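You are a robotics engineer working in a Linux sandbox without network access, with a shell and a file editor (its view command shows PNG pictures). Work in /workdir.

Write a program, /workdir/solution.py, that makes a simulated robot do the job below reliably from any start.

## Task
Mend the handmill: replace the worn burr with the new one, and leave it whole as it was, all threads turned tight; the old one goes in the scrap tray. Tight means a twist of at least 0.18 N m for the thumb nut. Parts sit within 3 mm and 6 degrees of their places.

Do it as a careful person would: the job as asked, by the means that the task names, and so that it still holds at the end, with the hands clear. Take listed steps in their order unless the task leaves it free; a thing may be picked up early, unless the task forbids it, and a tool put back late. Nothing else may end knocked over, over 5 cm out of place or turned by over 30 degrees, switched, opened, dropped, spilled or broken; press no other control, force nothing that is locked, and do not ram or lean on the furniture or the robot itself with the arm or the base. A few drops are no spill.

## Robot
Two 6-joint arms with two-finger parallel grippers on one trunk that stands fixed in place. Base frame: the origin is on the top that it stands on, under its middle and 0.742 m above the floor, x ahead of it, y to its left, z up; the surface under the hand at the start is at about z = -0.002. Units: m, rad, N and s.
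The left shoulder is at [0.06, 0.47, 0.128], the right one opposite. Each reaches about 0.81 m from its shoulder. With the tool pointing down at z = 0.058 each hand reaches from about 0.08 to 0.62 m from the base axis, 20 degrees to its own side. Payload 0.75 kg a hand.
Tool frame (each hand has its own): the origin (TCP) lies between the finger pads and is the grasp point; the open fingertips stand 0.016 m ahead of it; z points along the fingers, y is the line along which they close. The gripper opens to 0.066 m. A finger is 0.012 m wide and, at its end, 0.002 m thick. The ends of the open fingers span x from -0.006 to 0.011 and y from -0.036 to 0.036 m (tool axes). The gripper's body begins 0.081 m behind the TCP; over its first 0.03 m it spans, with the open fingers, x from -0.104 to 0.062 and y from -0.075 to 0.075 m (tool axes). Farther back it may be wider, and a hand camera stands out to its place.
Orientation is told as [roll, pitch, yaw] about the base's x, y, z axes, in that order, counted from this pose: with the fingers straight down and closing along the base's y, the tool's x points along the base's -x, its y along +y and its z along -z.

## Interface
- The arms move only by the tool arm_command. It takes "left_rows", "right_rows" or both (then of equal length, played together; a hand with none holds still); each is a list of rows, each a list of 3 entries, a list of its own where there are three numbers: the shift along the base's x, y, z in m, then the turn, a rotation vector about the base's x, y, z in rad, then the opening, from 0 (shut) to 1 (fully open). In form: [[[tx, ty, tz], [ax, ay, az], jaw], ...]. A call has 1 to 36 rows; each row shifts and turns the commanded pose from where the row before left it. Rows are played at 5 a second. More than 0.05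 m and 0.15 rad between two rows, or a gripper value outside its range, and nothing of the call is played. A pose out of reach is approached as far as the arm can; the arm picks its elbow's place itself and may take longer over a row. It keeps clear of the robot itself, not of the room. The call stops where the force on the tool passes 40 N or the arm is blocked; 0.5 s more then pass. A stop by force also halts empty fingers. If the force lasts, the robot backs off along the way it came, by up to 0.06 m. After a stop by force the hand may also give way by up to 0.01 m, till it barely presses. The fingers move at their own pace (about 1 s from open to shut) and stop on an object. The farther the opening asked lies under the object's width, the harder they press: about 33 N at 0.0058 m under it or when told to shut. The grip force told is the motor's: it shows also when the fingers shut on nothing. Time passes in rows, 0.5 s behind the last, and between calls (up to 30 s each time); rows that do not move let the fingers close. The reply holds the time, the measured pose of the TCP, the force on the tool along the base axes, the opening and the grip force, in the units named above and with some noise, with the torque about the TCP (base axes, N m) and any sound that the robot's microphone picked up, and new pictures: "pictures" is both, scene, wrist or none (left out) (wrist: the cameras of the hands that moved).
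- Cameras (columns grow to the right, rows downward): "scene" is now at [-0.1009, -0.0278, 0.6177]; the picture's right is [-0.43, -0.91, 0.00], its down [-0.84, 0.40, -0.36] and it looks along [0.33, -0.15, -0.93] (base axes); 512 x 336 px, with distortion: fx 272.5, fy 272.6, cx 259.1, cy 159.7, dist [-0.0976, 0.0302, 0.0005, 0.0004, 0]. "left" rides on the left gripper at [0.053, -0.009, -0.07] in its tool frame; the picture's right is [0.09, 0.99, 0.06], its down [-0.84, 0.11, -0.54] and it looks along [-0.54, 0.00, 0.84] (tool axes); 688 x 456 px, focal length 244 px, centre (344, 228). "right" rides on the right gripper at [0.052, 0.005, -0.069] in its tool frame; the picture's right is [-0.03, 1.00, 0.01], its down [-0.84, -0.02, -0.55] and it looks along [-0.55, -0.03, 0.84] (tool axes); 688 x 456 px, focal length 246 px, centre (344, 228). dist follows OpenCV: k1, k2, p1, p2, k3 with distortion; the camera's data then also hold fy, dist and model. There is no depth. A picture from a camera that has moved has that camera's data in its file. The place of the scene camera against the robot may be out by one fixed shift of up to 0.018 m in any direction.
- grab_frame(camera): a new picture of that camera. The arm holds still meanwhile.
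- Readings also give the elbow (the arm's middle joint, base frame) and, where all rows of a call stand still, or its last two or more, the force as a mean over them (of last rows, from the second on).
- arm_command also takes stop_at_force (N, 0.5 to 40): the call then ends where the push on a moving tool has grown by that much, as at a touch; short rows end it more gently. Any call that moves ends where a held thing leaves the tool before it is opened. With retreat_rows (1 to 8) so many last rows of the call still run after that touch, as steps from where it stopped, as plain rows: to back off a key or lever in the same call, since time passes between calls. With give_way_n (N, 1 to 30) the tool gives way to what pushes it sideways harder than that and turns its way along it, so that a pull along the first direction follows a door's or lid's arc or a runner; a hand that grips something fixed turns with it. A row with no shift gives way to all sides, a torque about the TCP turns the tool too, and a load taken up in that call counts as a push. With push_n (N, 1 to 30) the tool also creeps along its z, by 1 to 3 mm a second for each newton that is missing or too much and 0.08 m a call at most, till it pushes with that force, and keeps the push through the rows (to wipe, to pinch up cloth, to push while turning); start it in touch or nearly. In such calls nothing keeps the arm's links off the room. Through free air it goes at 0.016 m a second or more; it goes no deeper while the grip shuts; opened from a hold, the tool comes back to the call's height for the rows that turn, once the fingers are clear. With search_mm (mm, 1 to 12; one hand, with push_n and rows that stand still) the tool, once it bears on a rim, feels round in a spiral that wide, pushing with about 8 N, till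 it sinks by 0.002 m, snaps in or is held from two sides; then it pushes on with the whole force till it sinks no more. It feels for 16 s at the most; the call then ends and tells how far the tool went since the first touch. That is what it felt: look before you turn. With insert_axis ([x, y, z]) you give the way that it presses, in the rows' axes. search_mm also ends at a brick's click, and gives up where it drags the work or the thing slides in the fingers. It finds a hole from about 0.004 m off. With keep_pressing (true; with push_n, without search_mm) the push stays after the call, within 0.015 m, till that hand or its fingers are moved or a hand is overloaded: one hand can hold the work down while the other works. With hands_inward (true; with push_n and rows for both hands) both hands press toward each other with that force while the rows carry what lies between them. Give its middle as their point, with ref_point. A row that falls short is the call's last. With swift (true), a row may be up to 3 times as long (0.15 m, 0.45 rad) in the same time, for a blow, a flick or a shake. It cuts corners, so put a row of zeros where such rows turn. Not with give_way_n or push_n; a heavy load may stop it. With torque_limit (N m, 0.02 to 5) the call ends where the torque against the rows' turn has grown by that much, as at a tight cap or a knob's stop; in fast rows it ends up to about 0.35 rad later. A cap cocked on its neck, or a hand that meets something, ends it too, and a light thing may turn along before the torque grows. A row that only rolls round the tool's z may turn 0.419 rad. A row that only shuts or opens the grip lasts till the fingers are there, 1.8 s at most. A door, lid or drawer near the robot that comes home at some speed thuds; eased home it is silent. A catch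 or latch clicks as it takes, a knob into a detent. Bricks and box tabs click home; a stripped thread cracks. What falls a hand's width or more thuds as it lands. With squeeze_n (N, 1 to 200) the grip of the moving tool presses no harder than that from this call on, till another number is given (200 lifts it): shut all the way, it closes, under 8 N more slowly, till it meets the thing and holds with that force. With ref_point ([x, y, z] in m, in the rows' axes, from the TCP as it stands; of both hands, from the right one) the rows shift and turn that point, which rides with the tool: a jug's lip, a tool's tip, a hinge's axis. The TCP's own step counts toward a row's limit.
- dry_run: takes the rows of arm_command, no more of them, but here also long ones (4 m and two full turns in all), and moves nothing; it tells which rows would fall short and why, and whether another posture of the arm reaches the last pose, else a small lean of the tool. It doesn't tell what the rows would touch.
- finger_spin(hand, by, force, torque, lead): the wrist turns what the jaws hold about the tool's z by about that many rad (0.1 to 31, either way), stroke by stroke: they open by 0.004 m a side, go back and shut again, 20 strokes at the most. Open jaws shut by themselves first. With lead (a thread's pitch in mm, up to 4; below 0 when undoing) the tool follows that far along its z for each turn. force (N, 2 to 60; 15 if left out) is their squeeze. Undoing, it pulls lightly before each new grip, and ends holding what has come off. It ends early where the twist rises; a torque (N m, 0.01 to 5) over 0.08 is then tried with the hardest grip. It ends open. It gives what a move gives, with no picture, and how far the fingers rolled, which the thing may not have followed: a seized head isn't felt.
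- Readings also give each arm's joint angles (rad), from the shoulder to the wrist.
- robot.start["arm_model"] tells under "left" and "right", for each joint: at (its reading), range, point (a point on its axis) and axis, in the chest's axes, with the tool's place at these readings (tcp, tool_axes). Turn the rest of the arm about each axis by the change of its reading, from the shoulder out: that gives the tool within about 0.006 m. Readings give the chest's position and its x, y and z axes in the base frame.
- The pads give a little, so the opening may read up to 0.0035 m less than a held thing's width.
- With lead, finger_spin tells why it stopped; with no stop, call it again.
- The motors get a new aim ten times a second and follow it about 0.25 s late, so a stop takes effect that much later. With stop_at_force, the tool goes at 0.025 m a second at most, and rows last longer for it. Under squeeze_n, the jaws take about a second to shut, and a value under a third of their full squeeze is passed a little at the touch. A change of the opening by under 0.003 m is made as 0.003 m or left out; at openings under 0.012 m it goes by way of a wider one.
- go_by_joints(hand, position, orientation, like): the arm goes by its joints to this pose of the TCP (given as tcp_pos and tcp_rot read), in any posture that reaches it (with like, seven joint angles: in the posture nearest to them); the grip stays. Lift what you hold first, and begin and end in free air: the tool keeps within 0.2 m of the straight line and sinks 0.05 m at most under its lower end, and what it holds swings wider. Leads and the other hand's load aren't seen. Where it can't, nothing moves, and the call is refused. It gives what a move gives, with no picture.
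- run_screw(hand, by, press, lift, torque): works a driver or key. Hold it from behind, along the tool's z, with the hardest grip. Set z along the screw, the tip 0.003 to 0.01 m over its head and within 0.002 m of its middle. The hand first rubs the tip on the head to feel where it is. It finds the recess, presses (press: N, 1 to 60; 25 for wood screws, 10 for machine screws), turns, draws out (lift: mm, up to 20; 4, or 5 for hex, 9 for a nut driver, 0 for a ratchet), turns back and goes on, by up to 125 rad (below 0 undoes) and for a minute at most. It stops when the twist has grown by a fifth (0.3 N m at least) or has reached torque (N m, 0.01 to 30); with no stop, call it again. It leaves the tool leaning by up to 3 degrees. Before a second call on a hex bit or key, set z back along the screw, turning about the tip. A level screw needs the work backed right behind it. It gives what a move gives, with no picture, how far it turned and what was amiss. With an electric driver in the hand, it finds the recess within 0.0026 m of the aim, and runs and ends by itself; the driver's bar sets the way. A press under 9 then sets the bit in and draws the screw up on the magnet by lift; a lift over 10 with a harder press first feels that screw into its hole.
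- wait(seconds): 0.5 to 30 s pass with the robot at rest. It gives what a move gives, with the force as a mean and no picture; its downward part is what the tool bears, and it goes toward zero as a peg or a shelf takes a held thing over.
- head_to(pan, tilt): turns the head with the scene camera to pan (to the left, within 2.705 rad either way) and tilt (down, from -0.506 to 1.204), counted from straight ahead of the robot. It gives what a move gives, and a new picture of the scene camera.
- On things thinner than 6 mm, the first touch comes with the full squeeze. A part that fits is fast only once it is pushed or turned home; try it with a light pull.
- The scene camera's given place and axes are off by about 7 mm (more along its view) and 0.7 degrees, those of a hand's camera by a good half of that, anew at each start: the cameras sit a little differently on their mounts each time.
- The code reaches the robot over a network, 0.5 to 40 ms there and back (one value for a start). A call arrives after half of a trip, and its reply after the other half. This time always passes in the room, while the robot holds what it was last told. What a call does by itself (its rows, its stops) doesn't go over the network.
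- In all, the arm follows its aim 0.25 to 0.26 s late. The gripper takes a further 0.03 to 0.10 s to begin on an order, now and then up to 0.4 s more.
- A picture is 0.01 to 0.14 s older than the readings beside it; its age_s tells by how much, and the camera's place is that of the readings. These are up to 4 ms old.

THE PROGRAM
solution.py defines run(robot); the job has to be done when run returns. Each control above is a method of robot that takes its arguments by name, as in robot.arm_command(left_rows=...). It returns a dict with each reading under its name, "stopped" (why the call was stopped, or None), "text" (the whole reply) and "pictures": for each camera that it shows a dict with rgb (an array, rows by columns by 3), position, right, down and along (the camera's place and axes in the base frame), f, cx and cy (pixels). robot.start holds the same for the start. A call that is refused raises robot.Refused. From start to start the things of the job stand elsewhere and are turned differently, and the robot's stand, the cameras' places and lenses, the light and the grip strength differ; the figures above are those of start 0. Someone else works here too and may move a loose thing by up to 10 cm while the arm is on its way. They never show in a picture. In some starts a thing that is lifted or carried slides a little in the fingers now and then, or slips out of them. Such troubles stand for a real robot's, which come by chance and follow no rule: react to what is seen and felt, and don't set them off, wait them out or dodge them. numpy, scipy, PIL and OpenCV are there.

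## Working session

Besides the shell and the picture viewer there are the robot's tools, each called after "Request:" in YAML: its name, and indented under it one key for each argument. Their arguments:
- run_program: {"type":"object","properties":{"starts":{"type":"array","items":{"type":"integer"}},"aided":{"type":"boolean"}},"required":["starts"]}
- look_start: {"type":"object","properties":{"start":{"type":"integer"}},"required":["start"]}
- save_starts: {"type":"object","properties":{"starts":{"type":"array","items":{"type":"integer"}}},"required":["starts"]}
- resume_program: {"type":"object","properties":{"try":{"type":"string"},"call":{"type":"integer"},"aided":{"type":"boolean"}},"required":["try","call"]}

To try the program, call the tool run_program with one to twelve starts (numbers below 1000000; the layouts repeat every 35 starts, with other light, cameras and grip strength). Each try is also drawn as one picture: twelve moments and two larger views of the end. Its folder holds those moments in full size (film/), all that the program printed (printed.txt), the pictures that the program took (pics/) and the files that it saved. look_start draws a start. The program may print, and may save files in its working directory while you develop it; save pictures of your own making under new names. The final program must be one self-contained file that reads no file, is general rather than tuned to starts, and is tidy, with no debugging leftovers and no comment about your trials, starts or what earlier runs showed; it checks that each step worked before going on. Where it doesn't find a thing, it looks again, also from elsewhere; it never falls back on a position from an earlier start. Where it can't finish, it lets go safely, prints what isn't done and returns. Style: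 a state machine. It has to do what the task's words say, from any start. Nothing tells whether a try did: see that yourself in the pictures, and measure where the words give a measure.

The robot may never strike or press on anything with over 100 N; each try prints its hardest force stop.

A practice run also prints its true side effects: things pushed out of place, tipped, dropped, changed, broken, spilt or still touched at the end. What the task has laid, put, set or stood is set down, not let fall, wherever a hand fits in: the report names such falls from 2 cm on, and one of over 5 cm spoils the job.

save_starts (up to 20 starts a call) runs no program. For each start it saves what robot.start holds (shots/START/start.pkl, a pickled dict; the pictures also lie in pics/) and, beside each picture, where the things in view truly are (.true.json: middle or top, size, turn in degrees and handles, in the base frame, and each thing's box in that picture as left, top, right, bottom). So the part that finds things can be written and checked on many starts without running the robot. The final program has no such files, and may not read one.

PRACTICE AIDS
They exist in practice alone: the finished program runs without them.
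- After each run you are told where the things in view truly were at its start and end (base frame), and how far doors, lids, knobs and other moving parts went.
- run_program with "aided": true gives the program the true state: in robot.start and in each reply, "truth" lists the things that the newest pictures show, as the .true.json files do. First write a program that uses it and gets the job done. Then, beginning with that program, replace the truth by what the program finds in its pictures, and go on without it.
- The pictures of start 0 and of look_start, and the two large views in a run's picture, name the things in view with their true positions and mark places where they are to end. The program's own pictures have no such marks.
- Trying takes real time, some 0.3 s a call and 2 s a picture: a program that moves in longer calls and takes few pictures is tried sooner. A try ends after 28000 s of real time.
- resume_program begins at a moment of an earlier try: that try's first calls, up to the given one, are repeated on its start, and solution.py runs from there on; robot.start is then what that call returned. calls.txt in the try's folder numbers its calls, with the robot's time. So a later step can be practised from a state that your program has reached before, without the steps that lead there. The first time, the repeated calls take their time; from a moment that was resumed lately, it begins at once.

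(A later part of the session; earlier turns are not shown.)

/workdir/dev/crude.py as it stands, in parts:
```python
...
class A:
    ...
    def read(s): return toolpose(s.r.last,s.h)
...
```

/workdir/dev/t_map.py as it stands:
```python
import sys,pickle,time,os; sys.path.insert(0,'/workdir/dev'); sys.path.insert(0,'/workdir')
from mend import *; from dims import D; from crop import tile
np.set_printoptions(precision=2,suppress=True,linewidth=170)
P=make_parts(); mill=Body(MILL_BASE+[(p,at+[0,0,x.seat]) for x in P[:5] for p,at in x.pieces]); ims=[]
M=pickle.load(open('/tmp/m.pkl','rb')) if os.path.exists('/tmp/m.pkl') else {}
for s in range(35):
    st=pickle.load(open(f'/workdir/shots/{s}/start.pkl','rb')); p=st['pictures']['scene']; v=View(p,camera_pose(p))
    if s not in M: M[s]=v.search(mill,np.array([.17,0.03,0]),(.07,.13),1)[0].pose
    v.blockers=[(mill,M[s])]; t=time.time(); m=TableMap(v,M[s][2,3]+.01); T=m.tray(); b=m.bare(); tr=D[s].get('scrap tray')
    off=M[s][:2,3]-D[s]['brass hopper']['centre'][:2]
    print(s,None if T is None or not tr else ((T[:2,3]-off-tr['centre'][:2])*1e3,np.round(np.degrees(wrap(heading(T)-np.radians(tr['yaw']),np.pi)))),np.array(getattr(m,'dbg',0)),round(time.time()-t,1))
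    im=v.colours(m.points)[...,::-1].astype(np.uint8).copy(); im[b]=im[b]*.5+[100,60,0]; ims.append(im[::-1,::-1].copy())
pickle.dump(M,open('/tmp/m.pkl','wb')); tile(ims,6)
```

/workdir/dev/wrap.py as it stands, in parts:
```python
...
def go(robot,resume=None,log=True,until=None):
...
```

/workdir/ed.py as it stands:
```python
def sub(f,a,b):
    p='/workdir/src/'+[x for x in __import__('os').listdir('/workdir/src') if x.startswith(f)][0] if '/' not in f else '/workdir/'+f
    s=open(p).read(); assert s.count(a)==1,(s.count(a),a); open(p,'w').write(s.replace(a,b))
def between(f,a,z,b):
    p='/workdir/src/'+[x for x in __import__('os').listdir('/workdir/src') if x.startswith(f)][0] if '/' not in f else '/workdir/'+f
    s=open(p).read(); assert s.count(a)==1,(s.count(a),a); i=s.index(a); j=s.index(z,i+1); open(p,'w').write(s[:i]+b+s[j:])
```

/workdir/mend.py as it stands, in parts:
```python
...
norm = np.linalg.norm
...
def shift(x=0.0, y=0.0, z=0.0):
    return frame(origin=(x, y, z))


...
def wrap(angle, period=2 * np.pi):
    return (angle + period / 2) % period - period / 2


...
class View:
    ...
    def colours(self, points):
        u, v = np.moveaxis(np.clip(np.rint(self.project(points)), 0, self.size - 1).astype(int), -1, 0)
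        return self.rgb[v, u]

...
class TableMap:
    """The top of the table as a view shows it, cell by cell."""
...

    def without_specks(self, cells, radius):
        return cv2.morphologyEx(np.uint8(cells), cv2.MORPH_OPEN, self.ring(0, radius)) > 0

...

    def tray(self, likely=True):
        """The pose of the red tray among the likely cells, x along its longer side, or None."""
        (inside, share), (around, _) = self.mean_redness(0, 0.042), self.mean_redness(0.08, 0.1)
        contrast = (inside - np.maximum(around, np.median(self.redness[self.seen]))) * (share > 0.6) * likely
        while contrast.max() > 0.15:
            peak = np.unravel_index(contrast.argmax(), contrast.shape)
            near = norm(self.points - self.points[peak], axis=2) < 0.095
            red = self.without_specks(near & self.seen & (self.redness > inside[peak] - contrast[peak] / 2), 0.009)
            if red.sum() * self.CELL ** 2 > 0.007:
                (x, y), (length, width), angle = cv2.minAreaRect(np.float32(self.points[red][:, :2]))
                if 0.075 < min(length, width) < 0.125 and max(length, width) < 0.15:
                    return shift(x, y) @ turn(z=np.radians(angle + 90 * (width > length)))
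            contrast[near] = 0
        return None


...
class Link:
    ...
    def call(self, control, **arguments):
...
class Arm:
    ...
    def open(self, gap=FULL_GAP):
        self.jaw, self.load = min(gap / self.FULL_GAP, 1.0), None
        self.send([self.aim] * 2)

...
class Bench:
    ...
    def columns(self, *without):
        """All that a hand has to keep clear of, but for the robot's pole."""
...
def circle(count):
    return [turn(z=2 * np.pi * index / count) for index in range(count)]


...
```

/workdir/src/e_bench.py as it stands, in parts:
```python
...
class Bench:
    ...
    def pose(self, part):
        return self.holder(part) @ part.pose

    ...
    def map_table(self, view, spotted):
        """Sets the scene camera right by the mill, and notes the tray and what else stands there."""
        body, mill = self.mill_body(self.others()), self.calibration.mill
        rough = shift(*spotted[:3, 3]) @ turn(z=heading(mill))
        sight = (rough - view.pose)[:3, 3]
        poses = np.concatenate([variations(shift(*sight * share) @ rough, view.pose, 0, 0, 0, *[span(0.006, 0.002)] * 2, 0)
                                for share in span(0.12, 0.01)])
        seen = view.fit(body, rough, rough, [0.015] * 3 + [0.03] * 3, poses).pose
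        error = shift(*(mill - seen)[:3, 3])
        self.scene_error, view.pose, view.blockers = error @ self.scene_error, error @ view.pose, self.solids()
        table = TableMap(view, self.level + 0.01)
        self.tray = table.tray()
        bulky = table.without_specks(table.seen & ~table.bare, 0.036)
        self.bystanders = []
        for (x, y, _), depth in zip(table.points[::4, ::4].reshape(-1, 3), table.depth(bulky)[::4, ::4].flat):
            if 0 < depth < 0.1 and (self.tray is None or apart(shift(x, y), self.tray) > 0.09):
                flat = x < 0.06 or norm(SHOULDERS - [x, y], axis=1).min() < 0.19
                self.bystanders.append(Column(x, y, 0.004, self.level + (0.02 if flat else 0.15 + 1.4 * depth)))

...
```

View /workdir/pics/a.png

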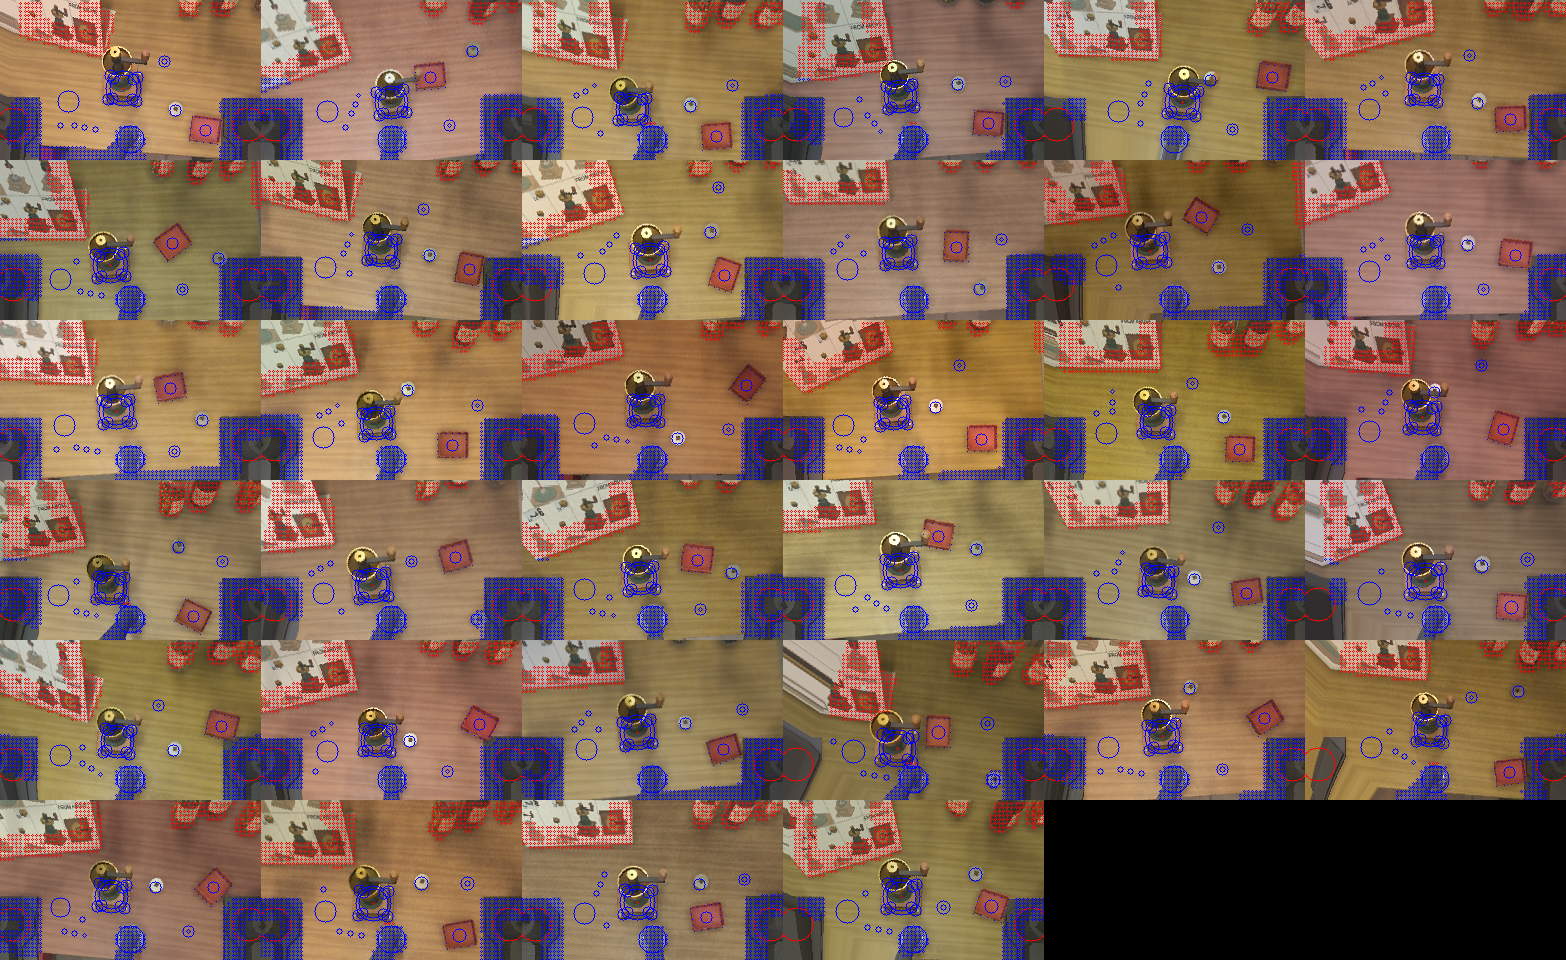

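```bash
cd /workdir && export OMP_NUM_THREADS=1 OPENBLAS_NUM_THREADS=1; python3 - <<'E'
import sys; sys.argv=['',"[15]"]
exec(open('dev/t_plan.py').read())
m=TableMap(v,z); im=cv2.resize(v.colours(m.points)[...,::-1].astype(np.uint8),None,fx=4,fy=4)
for x,y,r,top in b.columns(): cv2.circle(im,(int((y+.52)/.001),int((x+.08)/.001)),int(r/.001),(255,0,0) if top<.1 else (0,0,255))
cv2.imwrite('pics/a.png',im[::-1,::-1]); print(b.scene_error[:3,3],D[15]['leaflet'])
E
```

```text
15 stroke 5.6 thu [0.02 0.3 ] cra [0.02 0.24] hop [0.12 0.27] run [ 0.06 -0.23] FAIL ('worn burr', 'in the scrap tray') there is no way to grip the worn burr rows 851 t9
[0.01 0.   0.01] {'name': 'leaflet', 'centre': [0.397, 0.386, 0.138], 'size': [0.446, 0.205, 0.282], 'yaw': -95.0, 'tilt': 0, 'foot_top_z': [-0.003, 0.279], 'box': [343, 102, 639, 366]}
```

View /workdir/pics/a.png

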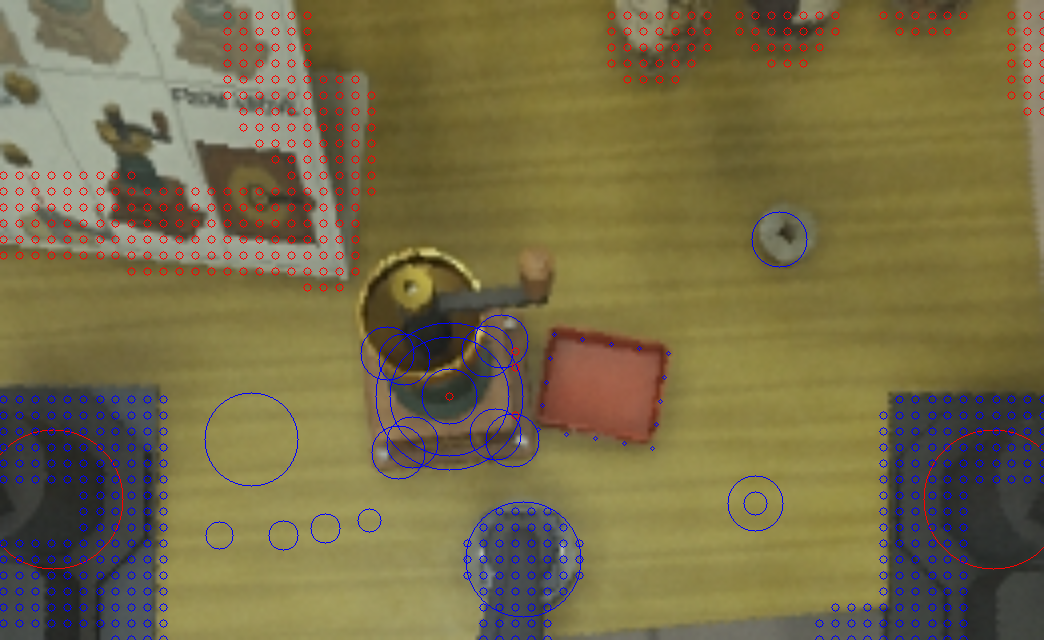

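```bash
cd /workdir && export OMP_NUM_THREADS=1 OPENBLAS_NUM_THREADS=1; python3 - <<'E'
from ed import *
between('e','        bulky = table','                flat = ','''        strange = table.seen & ~table.bare & ~table.near(mill, 0.115)
        if self.tray is not None:
            strange &= ~table.near(self.tray, 0.09)
        depths = table.depth(table.without_specks(strange, 0.036))
        self.bystanders = []
        for (x, y, _), depth in zip(table.points[::4, ::4].reshape(-1, 3), depths[::4, ::4].flat):
            if 0 < depth < 0.1:
''')
sub('c','''    def without_specks(''','''    def near(self, pose, radius):
        return norm(self.points[..., :2] - pose[:2, 3], axis=2) < radius

    def without_specks(''')
sub('c','near = norm(self.points - self.points[peak], axis=2) < 0.095','near = self.near(shift(*self.points[peak]), 0.095)')
sub('c','def tray(self, likely=True)','def tray(self)'); sub('c',' among the likely cells',''); sub('c',' * likely','')
E
sh build.sh; python3 dev/t_plan.py '[15,28]'
```

```text
15 stroke 5.6 thu [0.02 0.3 ] cra [0.02 0.24] hop [0.12 0.27] run [ 0.06 -0.23] wor [-4  4  6][  6  11 -22] new [-5 12 24][-4  4  6] run  hop  cra  thu  rows 1845 t14
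28 stroke 3.7 thu [0.15 0.32] cra [0.02 0.2 ] hop [0.11 0.24] run [ 0.22 -0.3 ] wor [  6   7 -11][ 12   5 -19] new [-3 12 28][  7   9 -14] run  hop  cra  thu  rows 1777 t13
```

Request:
run_program:
  starts: [0,5]
  aided: true

```text
start 0: the program ran to its end; ended at 555 s after 283 calls; force stops 1, the hardest at 50 N; side effects: quern burr old is still touched; picture: runs/021_start0/film.png
truly, at the start (base frame, m): new burr middle [0.119, -0.178, 0.005], turned -20.0 degrees; runner with its shaft middle [0.205, 0.031, 0.129], turned -94.0 degrees; brass hopper middle [0.205, 0.031, 0.11], turned -94.0 degrees; crank middle [0.203, -0.01, 0.18], turned -94.0 degrees; thumb nut middle [0.205, 0.031, 0.181], turned -42.0 degrees; scrap tray top [0.039, -0.295, 0.002], turned -98.0 degrees; leaflet middle [0.471, 0.281, 0.127], turned -105.0 degrees; sealed herb jar middle [0.525, -0.231, 0.072], turned -132.0 degrees; sealed herb jar middle [0.537, -0.362, 0.072], turned -65.0 degrees; scrap tray middle [0.039, -0.295, 0.009], turned -98.0 degrees
truly, at the end (base frame, m): new burr middle [0.119, -0.178, 0.005], turned -20.0 degrees; runner with its shaft middle [0.301, -0.123, 0.04], turned -94.0 degrees; brass hopper middle [0.136, 0.258, 0.04], turned -106.0 degrees; crank middle [0.095, 0.126, 0.021], turned -101.0 degrees; thumb nut middle [0.183, 0.178, 0.006], turned -84.0 degrees; worn burr middle [0.0, -0.302, 0.107], turned -113.0 degrees; scrap tray top [0.039, -0.295, 0.002], turned -98.0 degrees; scrap tray middle [0.039, -0.295, 0.009], turned -98.0 degrees; leaflet middle [0.471, 0.281, 0.127], turned -105.0 degrees
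Trouble: the left arm was held up: stopped in row 6 (left hand): the force on the tool passed its limit at 50 N (the readings are from after the stop); the commanded pose is now the measured one.
Trouble: the scrap tray is not to be seen.
Trouble: the scrap tray is not to be seen.
Trouble: the scrap tray is not to be seen.
Trouble: the scrap tray is not to be seen.
Trouble: the scrap tray is not to be seen.
Trouble: the scrap tray is not to be seen.
Trouble: the scrap tray is not to be seen.
Not done: the worn burr is in a hand and should go in the scrap tray.
Not done: the new burr is on the table and should go on the mill.
Not done: the runner is on the table and should go on the mill.
Not done: the hopper is on the table and should go on the mill.
Not done: the crank is on the table and should go on the mill.
Not done: the thumb nut is on the table and should go on the mill.

start 5: the program ran to its end; ended at 632 s after 266 calls; force stops 1, the hardest at 51 N; side effects: none; picture: runs/021_start5/film.png
truly, at the start (base frame, m): new burr middle [0.148, -0.167, 0.005], turned 56.0 degrees; runner with its shaft middle [0.2, 0.046, 0.127], turned -94.0 degrees; brass hopper middle [0.2, 0.046, 0.108], turned -94.0 degrees; crank middle [0.197, 0.007, 0.179], turned -94.0 degrees; thumb nut middle [0.2, 0.046, 0.176], turned -94.0 degrees; scrap tray top [0.076, -0.285, 0.003], turned -89.0 degrees; sealed herb jar middle [0.527, -0.231, 0.07], turned -117.0 degrees; leaflet middle [0.469, 0.243, 0.14], turned -77.0 degrees; sealed herb jar middle [0.51, -0.351, 0.07], turned -49.0 degrees; scrap tray middle [0.076, -0.285, 0.01], turned -89.0 degrees; sealed herb jar middle [0.508, -0.472, 0.07], turned -106.0 degrees
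truly, at the end (base frame, m): new burr middle [0.148, -0.167, 0.005], turned 56.0 degrees; runner with its shaft middle [0.199, 0.045, 0.127], turned -141.0 degrees; brass hopper middle [0.2, 0.046, 0.108], turned -94.0 degrees; crank middle [0.167, 0.021, 0.175], turned -141.0 degrees; thumb nut middle [0.172, 0.173, 0.007], turned 118.0 degrees; scrap tray top [0.076, -0.285, 0.003], turned -89.0 degrees; scrap tray middle [0.076, -0.285, 0.01], turned -89.0 degrees; sealed herb jar middle [0.51, -0.351, 0.07], turned -49.0 degrees; sealed herb jar middle [0.508, -0.472, 0.07], turned -106.0 degrees; sealed herb jar middle [0.527, -0.231, 0.07], turned -117.0 degrees
Trouble: the left arm was held up: stopped in row 4 (left hand): the force on the tool passed its limit at 51 N (the readings are from after the stop); the commanded pose is now the measured one.
Trouble: the crank is not where it was.
Trouble: the crank is not to be seen.
Trouble: the crank is not to be seen.
Trouble: the crank is not to be seen.
Trouble: the crank is not to be seen.
Trouble: the crank is not to be seen.
Trouble: the crank is not to be seen.
Not done: the crank is not found and should go on the table.
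Not done: the hopper is on the mill and should go on the table.
Not done: the runner is on the mill and should go on the table.
Not done: the worn burr is on the mill and should go in the scrap tray.
Not done: the new burr is on the table and should go on the mill.
Not done: the runner is on the mill and should go on the mill.
Not done: the hopper is on the mill and should go on the mill.
Not done: the crank is not found and should go on the mill.
Not done: the thumb nut is on the table and should go on the mill.
```

```bash
cd /workdir && cut -c1-210 runs/021_start0/trace.txt | sed 's/  */ /g' | head -150
```

```text
0 SURVEY new burr clock 0.0 cpu 1 wall 0
1 tray [ 46.4 -291.8 0. ] r[ 0. 0. 82.4]
5 mill l q0.82 raw [ -3.8 15.1 -52.4 -11.7 15.2 6.1] took [ -3.7 15.1 -52.3 -10.6 15.6 3.7] unit 0.993 yaw -92.6 [205.1 31.3 -1.5]
7 mill l q0.83 raw [-5. -1. -1.3 -0.6 2.8 0.3] took [-4.2 -0.4 -0.3 -1. 1.7 2.8] unit 1.001 yaw -93.4 [202.4 32.4 -1.5]
9 mill l q0.86 raw [ 0.5 0.9 -6.4 0.1 0.5 -0.5] took [ 0.6 0.8 -4.3 0.1 0.3 -0.7] unit 1.000 yaw -93.2 [202.6 32.2 1.1]
11 mill l q0.84 raw [ 0.6 -0.1 3.8 -1.2 -1.5 0.2] took [ 0.2 0.4 1.7 -1.3 -1.2 0.4] unit 1.001 yaw -93.4 [203.2 31.4 -2.5]
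13 mill l q0.88 raw [-0.7 -2.4 0.6 -0.1 0. -0.2] took [-0.5 -1.7 0.2 -0.1 0. -0. ] unit 1.002 yaw -93.4 [203.3 31. -2.4]
16 mill r q0.73 raw [ 9.1 -19.2 34.4 2.4 2.2 2.7] took [ 9.1 -18.8 34. 2.5 2.2 2.8] unit 1.002 yaw -94.1 [198.4 29.4 -3.7]
18 mill r q0.73 raw [-0.7 3.6 2.9 1.3 0.9 -1.2] took [-0.5 3. 1.9 1.1 0.8 -1.4] unit 1.001 yaw -93.8 [200.7 31.2 -3.3]
20 mill r q0.77 raw [-4. 6.4 -2.2 -0.3 0.7 0.4] took [-2.5 5.5 -1.1 -0.4 0.5 0.3] unit 1.001 yaw -93.9 [200. 30.6 -2.3]
24 mill r q0.72 raw [ 5.4 0.6 0.5 1.6 -1.8 0. ] took [ 4.1 -0.5 1. 1.4 -1.5 0. ] unit 1.001 yaw -93.7 [201.3 30.8 -3.9]
28 mill r q0.79 raw [-3.9 1.5 -2.7 0. 0.6 -0.3] took [-2.2 1.1 -0.8 0. 0.4 -0.1] unit 1.001 yaw -93.6 [201.9 30.9 -3.9]
28 tray [ 33.2 -299.6 0. ] r[ 0. 0. 81.9]
29 cand new burr [(0.72, array([ 114.3, -180.5, -4.6])), (0.72, array([ 113.6, -179.8, -2.7])), (0.49, array([418.1, 166.8, -0.6]))]
32 cand new burr [(0.84, array([ 116.3, -180.2, -1.6]))]
32 CHOOSE new burr clock 89.3 cpu 32 wall 83
33 APPROACH thumb nut clock 93.8 cpu 32 wall 85
38 mill l q0.88 raw [ 6.3 2.1 2.1 -0.5 -0.2 0.1] took [ 5. 1.7 1.5 -0.4 -0.1 0.4] unit 1.002 yaw -93.6 [201.5 30.8 -4.2]
38 thumb nut on the mill q0.72 d [-0.4 1.2 -0.1 -0.6 0.4 -0.8] [-0.3 -0.6 -0.8] r[-0.1 -0. -0. ] ERR [-0.6 0.4 -1.2] yaw 8 tilt 0/0
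38 TAKE thumb nut clock 107.4 cpu 33 wall 94
39 settle 1 [ 0.3 2.2 0.9 -0.8 0.4 0.4]
41 mill l q0.84 raw [ 0.9 0.7 1.4 -0.4 0. -0.3] took [ 0.5 0.4 0.5 -0.3 0. -0.1] unit 1.002 yaw -93.6 [201.5 30.8 -4.8]
41 thumb nut on the mill q0.67 d [-8.3 -5.7 0.1 0.5 -0.6 1.2] [ 0.2 -0.2 0.4] r[ 0.3 -0.5 -0. ] ERR [-0.2 -0.2 0. ] yaw 8 tilt 1/0
41 UNSCREW thumb nut clock 110.6 cpu 33 wall 96
43 settle 2 [-3.7 0.9 0.3 -0.3 0.9 0.9]
44 shut 0.0274 33.1
46 screw False q6 2.803 twist -0.08 gap 0.0274 [ 2.2 -0.1 11. ] [-3.8 5.4 0.1]
47 push [ 18. 1.4 -2.1 0. -0.1 -10.8] F [ -2. 5.7 -13.2] h 175.6
48 push [ 3.9 -3.1 -3. -0.1 -0. 0.1] F [ 1.3 -5.3 3.1] h 175.6
51 settle 1 [-3.7 1.1 -7.7 -0.2 -0.2 0.4]
52 shut 0.0278 33.1
54 screw False q6 2.811 twist -0.08 gap 0.0278 [ 1.1 -0.2 11.6] [-1.5 4.1 4.7]
55 push [ 12. -0.3 -2.1 -0.1 -0.1 -10.9] F [ -1.6 5.1 -14. ] h 176.6
56 push [ 2.9 -3.1 -0. -0.1 -0. 0.1] F [ 1.3 -4.8 2.3] h 176.6
59 mill l q0.87 raw [-0.1 1.1 5.6 0.3 -0.3 -0.1] took [-0. 0.4 1.5 0.1 -0.1 0. ] unit 1.002 yaw -93.6 [201.5 30.9 -4.8]
59 thumb nut on the mill q0.70 d [ 0.7 -4.3 0.1 -0.2 0. 0.1] [-0. -0.2 2.6] r[0.2 0.1 0. ] ERR [-0.2 0. 0.2] yaw -6 tilt 0/0
60 settle 1 [-5.4 0.4 5.8 -0.5 0.1 -0.3]
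61 shut 0.0276 33.0
63 screw False q6 2.814 twist -0.09 gap 0.0276 [ 2. -0.2 11.3] [-1.6 4.4 4.9]
64 push [ 13.9 -3.3 1.9 -0.2 -0. -10.9] F [ -2.5 4.4 -13.1] h 177.7
65 push [ 6.9 -5.2 3. -0.2 -0. 0.1] F [ 0.8 -5.5 3.3] h 177.7
70 settle 3 [ 2.8 -2. 2.9 -0.3 0.2 0.7]
71 shut 0.0271 32.8
73 screw False q6 2.810 twist -0.05 gap 0.0271 [ 1.8 -0.3 14.5] [-1.4 5.2 -0.5]
74 push [ 16. 2.6 -0.1 -0.1 -0.1 -10.9] F [-1.9 7.4 -7.6] h 178.8
75 push [ 7. -1.2 -0. -0.1 -0. 0. ] F [ 0.8 -4.1 4. ] h 178.8
78 settle 1 [-2.4 -3.3 -6.2 0.6 0.5 -0.4]
79 shut 0.0278 32.8
81 screw False q6 2.810 twist -0.06 gap 0.0276 [ 1.4 -0.1 13.1] [-2.1 6.9 -0.2]
82 push [ 21. 0.4 1.9 0. -0.1 -10.8] F [ -2.1 7.7 -11.2] h 179.8
83 push [ 9.9 -2.3 -0. -0.1 -0. 0.1] F [ 1.4 -3.3 2.5] h 179.8
86 mill l q0.87 raw [ 0.4 -0.6 0.5 0. 0.1 -0.2] took [ 0.1 -0.1 0.1 0. 0. -0.1] unit 1.002 yaw -93.6 [201.5 30.9 -4.7]
86 thumb nut on the mill q0.62 d [ 2.2 -1.9 0.2 -0.3 -0.1 0.2] [ 0.1 -0.3 5.8] r[0.1 0.1 0. ] ERR [-0.3 -0.1 -0.5] yaw -8 tilt 0/0
87 settle 1 [-4.2 0.2 -2.1 -0.2 -0.6 -0.4]
88 shut 0.0278 33.4
90 screw False q6 2.812 twist -0.06 gap 0.0278 [ 1.5 -0. 14.6] [-2.5 7.5 0. ]
91 push [ 15. -1.4 3.9 -0.1 -0.1 -11. ] F [-1.2 4.5 -9.4] h 181.0
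92 push [ 4.9 -5.2 7. -0.1 -0.1 0. ] F [ 1.7 -5.7 3.5] h 181.0
95 settle 1 [ 1.3 -1.9 3.9 0.1 0.6 -1.4]
96 shut 0.0271 33.3
98 screw False q6 2.815 twist -0.04 gap 0.0271 [ 1.8 0. 15.1] [-1.3 4.7 0. ]
99 push [ 4.9 -7.1 1.9 0.7 -0.5 -2.4] F [-2.2 6. -3.3] h 182.0
99 LIFT thumb nut clock 233.9 cpu 35 wall 210
100 push [-0. 0. -0. 0.2 -0.4 -1.5] F [-2.2 5.7 -3.2] h 201.5
101 mill l q0.83 raw [ 4.8 -0.2 0.9 -0.4 -0. -0.1] took [ 2.8 -0.1 0.8 -0.4 0.1 0.1] unit 1.003 yaw -93.6 [201.5 30.8 -4.8]
101 thumb nut in a hand q0.62 d [-75.4 5.8 -1.1 -0.5 -0.1 1. ] [ 2.1 0.5 16.9] r[-177.3 3.4 41.2] ERR [-0.3 -0.1 0.1] yaw 3 tilt 4/1
101 PARK thumb nut clock 235.2 cpu 35 wall 212
106 mill l q0.79 raw [-8.3 -0.2 -1.6 -5.8 -1.2 -0.5] took [-2.5 3.2 -0.1 -4. -1.1 -1.4] unit 1.000 yaw -93.5 [200.9 31.1 -6. ]
106 thumb nut in a hand q0.70 d [ 2.2 8.4 -0.1 -0.8 0.4 0.9] [ 2.9 0.2 16. ] r[-176.8 3.6 41.2] ERR [-1.9 4.2 -0.3] yaw 3 tilt 0/4
107 settle 1 [-0. 0.6 -1.2 0.4 -1.6 -0.3]
108 push [-5.5 -6.4 -4.3 1.3 -1.1 4.2] F [-3.1 4.6 22.4] h 0.3
109 push [-8.1 -8.2 -2.4 1.3 -1. 8.2] F [-4.1 8.7 34.6] h 0.3
109 RELEASE thumb nut clock 253.7 cpu 37 wall 231
110 push [-0.6 -0.8 -1. 0. -0. 0.2] F [-1.2 0.8 7.1] h 0.5
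112 CHECK thumb nut clock 258.5 cpu 37 wall 234
113 mill l q0.70 raw [19.7 -0.2 -1.4 1.9 -0.2 -2. ] took [ 3. 0.2 -2.6 1.5 0.4 -0.8] unit 0.999 yaw -93.5 [200.8 30.9 -4.8]
113 thumb nut on the table q0.68 d [11.2 5. -1.5 3.5 -4.8 -4.9] [180.9 178. -10.4] r[-0.2 -0.1 99.7] ERR [ 2.1 0.1 -5.3] yaw 4 tilt 0/0
113 CHOOSE thumb nut clock 258.5 cpu 37 wall 235
113 APPROACH crank clock 258.5 cpu 37 wall 235
117 mill l q0.82 raw [-0.7 -2. -1.7 -0.1 0.3 -0.6] took [-0.1 -0.3 -0.3 0.1 0.3 -0.6] unit 0.999 yaw -93.5 [200.9 30.9 -4.6]
117 crank on the mill q0.84 d [114.9 -24.8 0.2 -0. 0.6 1.4] [-0.6 -0.1 1.4] r[1. 6.7 0.1] ERR [ 0. -0.5 1. ] yaw 1 tilt 7/7
117 TAKE crank clock 266.1 cpu 39 wall 241
118 settle 1 [ -5.6 3.9 -13. -0.5 -1. 2.1]
120 mill l q0.84 raw [-1.8 1.7 -1.5 0.6 0.3 0.1] took [-0.8 0.7 -0.2 0.5 0.3 0. ] unit 0.998 yaw -93.5 [200.9 31.1 -4. ]
120 crank on the mill q0.82 d [-3.1 -1.6 -1.2 -0. 0. -0. ] [-0.7 -0.1 1.4] r[1.1 6.5 0. ] ERR [-0.1 -0.4 1. ] yaw 0 tilt 7/7
121 settle 1 [ 2.3 -4.8 1.5 0.2 -0.7 0.7]
122 shut 0.0125 33.0
122 LIFT crank clock 274.8 cpu 40 wall 248
123 push [17.3 8.1 5.2 -0.7 2.1 -9.1] F [ 0. 0.4 -3.3] h 194.4
124 mill l q0.85 raw [-9. 7.5 7.9 1.1 0.9 -0.4] took [-2.1 0.5 0.2 0.6 0.2 -0.2] unit 0.998 yaw -93.5 [200.8 31.3 -4. ]
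124 crank in a hand q0.79 d [-6. 23.4 -1.8 -0.1 -0.2 0.2] [30.5 0.3 2.7] r[ 179.8 -17.6 -179.5] ERR [-0. -0.6 0.8] yaw 1 tilt 7/7
124 PARK crank clock 276.9 cpu 41 wall 253
129 crank in a hand q0.80 d [ 1.8 -0.5 2.5 -0. -0.1 0. ] [30.5 0.2 2.7] r[ 180. -17.6 -179.7] ERR [-2. 1.1 0.8] yaw 1 tilt 1/0
130 settle 1 [ 1. -4.5 -1. 1.1 -1. -0.3]
131 ! ['stops so far: 1, the hardest at 50 N', 'stopped in row 6 (left hand): the force on the tool passed its limit at 50 N (the readings are from after the stop); the commanded pose is now the measured one
131 RECOVER crank clock 291.5 cpu 42 wall 267
131 LIFT crank clock 291.5 cpu 42 wall 267
132 ! ['stops so far: 1, the hardest at 50 N']
132 push [ -0.2 11. -10.1 -0.1 -3.2 5.5] F [ 0. -0.7 -3.9] h 51.0
133 crank in a hand q0.81 d [ 2.7 -1. -1.1 0. -0. 0. ] [30.5 0.2 2.6] r[-179.9 -17.6 -179.6] ERR [-2.4 0.8 0.3] yaw -0 tilt 1/1
133 PARK crank clock 293.6 cpu 42 wall 270
135 ! ['stops so far: 1, the hardest at 50 N']
136 ! ['stops so far: 1, the hardest at 50 N']
137 ! ['stops so far: 1, the hardest at 50 N']
138 mill l q0.70 raw [-3.8 0.9 -2.4 -0.4 -3.4 -2.7] took [-4.1 1.7 -1.6 0.4 -2. -2.7] unit 0.995 yaw -93.6 [200.9 30.7 -2.4]
138 crank in a hand q0.78 d [ 1.8 5.7 5.2 -0.1 0.2 0.2] [30.6 0.1 2.4] r[ 179.9 -17.6 -179.9] ERR [-1.7 2.3 -2.1] yaw 1 tilt 1/1
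139 ! ['stops so far: 1, the hardest at 50 N']
140 ! ['stops so far: 1, the hardest at 50 N']
140 settle 2 [-9.5 -2.2 -5. -0.1 -0.6 0. ]
141 ! ['stops so far: 1, the hardest at 50 N']
141 push [-19.6 -2.7 3.8 0.6 -3. 9.6] F [-0.9 11. 25.5] h 2.5
141 RELEASE crank clock 307.7 cpu 43 wall 283
142 ! ['stops so far: 1, the hardest at 50 N']
142 push [ 0.6 3.8 -0.3 0.1 -0. 0. ] F [-0.4 -0.8 1.1] h 2.5
143 ! ['stops so far: 1, the hardest at 50 N']
144 ! ['stops so far: 1, the hardest at 50 N']
144 CHECK crank clock 312.9 cpu 43 wall 286
145 mill l q0.66 raw [-3.1 -8. -6.2 -3.1 -3.8 3. ] took [ 1.6 -0.7 -1.6 -0.7 -2.5 1.5] unit 0.994 yaw -93.6 [201.4 30.1 -3.2]
145 crank on the table q0.86 d [ 23.7 -2.5 -21.5 -0.4 2. -2.7] [ 96.1 166.8 -2.7] r[ 0. 0.3 -101. ] ERR [-2.9 2.6 0.4] yaw -0 tilt 0/0
145 CHOOSE crank clock 312.9 cpu 44 wall 287
145 APPROACH hopper clock 312.9 cpu 44 wall 287
146 ! ['stops so far: 1, the hardest at 50 N']
147 ! ['stops so far: 1, the hardest at 50 N']
148 ! ['stops so far: 1, the hardest at 50 N']
149 ! ['stops so far: 1, the hardest at 50 N']
150 mill l q0.80 raw [ -3.2 1. -13.9 0.8 0.8 -0.3] took [-1.4 -0.2 -1.7 0.3 0.4 -0.3] unit 0.994 yaw -93.6 [201.2 30.1 -3.1]
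150 hopper on the mill q0.92 d [-1.3 -0.1 0. 0. -0.1 0.1] [0.1 0. 0.1] r[ 0. -0.1 0. ] ERR [ 0. -0. -0.1] yaw 0 tilt 0/0
150 TAKE hopper clock 321.8 cpu 45 wall 293
151 ! ['stops so far: 1, the hardest at 50 N']
151 settle 1 [ 1.7 2. -0.7 -0.1 -0.8 0.1]
152 ! ['stops so far: 1, the hardest at 50 N']
153 mill l q0.83 raw [-0.9 0.2 6.9 -0.1 0.1 -0.1] took [-0.7 0.3 1.4 0. 0.1 -0.1] unit 0.994 yaw -93.6 [201.3 30.1 -3.1]
153 hopper on the mill q0.89 d [ 1.9 0.3 -0. -0.1 0.2 -0. ] [-0.1 -0.1 0. ] r[-0. 0. 0.] ERR [-0.1 0.1 -0.1] yaw 0 tilt 0/0
154 ! ['stops so far: 1, the hardest at 50 N']
155 ! ['stops so far: 1, the hardest at 50 N']
155 settle 2 [-2.3 2.2 -2. -0.3 0.2 -0.3]
156 ! ['stops so far: 1, the hardest at 50 N']
156 shut 0.0026 33.0
156 LIFT hopper clock 328.7 cpu 45 wall 298
157 ! ['stops so far: 1, the hardest at 50 N']
157 push [ 0.6 2.9 5.3 -0.6 1.8 0.7] F [-1.8 4.1 -6.6] h 203.8
158 mill l q0.66 raw [ -8.7 0.3 -14.4 0.8 2.1 0.1] took [-0.5 -0.9 -1.5 0.2 0.1 0.2] unit 0.993 yaw -93.6 [201.2 30.1 -3. ]
158 hopper in a hand q0.92 d [-33.1 -53.3 -6.5 2.4 1.3 -1.2] [ 29.6 -40.7 85.2] r[ 172.8 -15.7 -148.2] ERR [ 0. -0. 0.2] yaw 5 tilt 3/3
158 PARK hopper clock 334.1 cpu 46 wall 306
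160 ! ['stops so far: 1, the hardest at 50 N']
161 ! ['stops so far: 1, the hardest at 50 N']
162 hopper in a hand q0.89 d [ 0.2 -3.3 -0.1 0.3 0. -0.1] [ 29.5 -40.5 85.4] r[ 173. -15.7 -148.2] ERR [-0.6 1.7 0.4] yaw 6 tilt 1/0
163 ! ['stops so far: 1, the hardest at 50 N']
163 settle 1 [-1.1 -3.4 -0.5 0.7 -0.1 0.5]
164 ! ['stops so far: 1, the hardest at 50 N']
```

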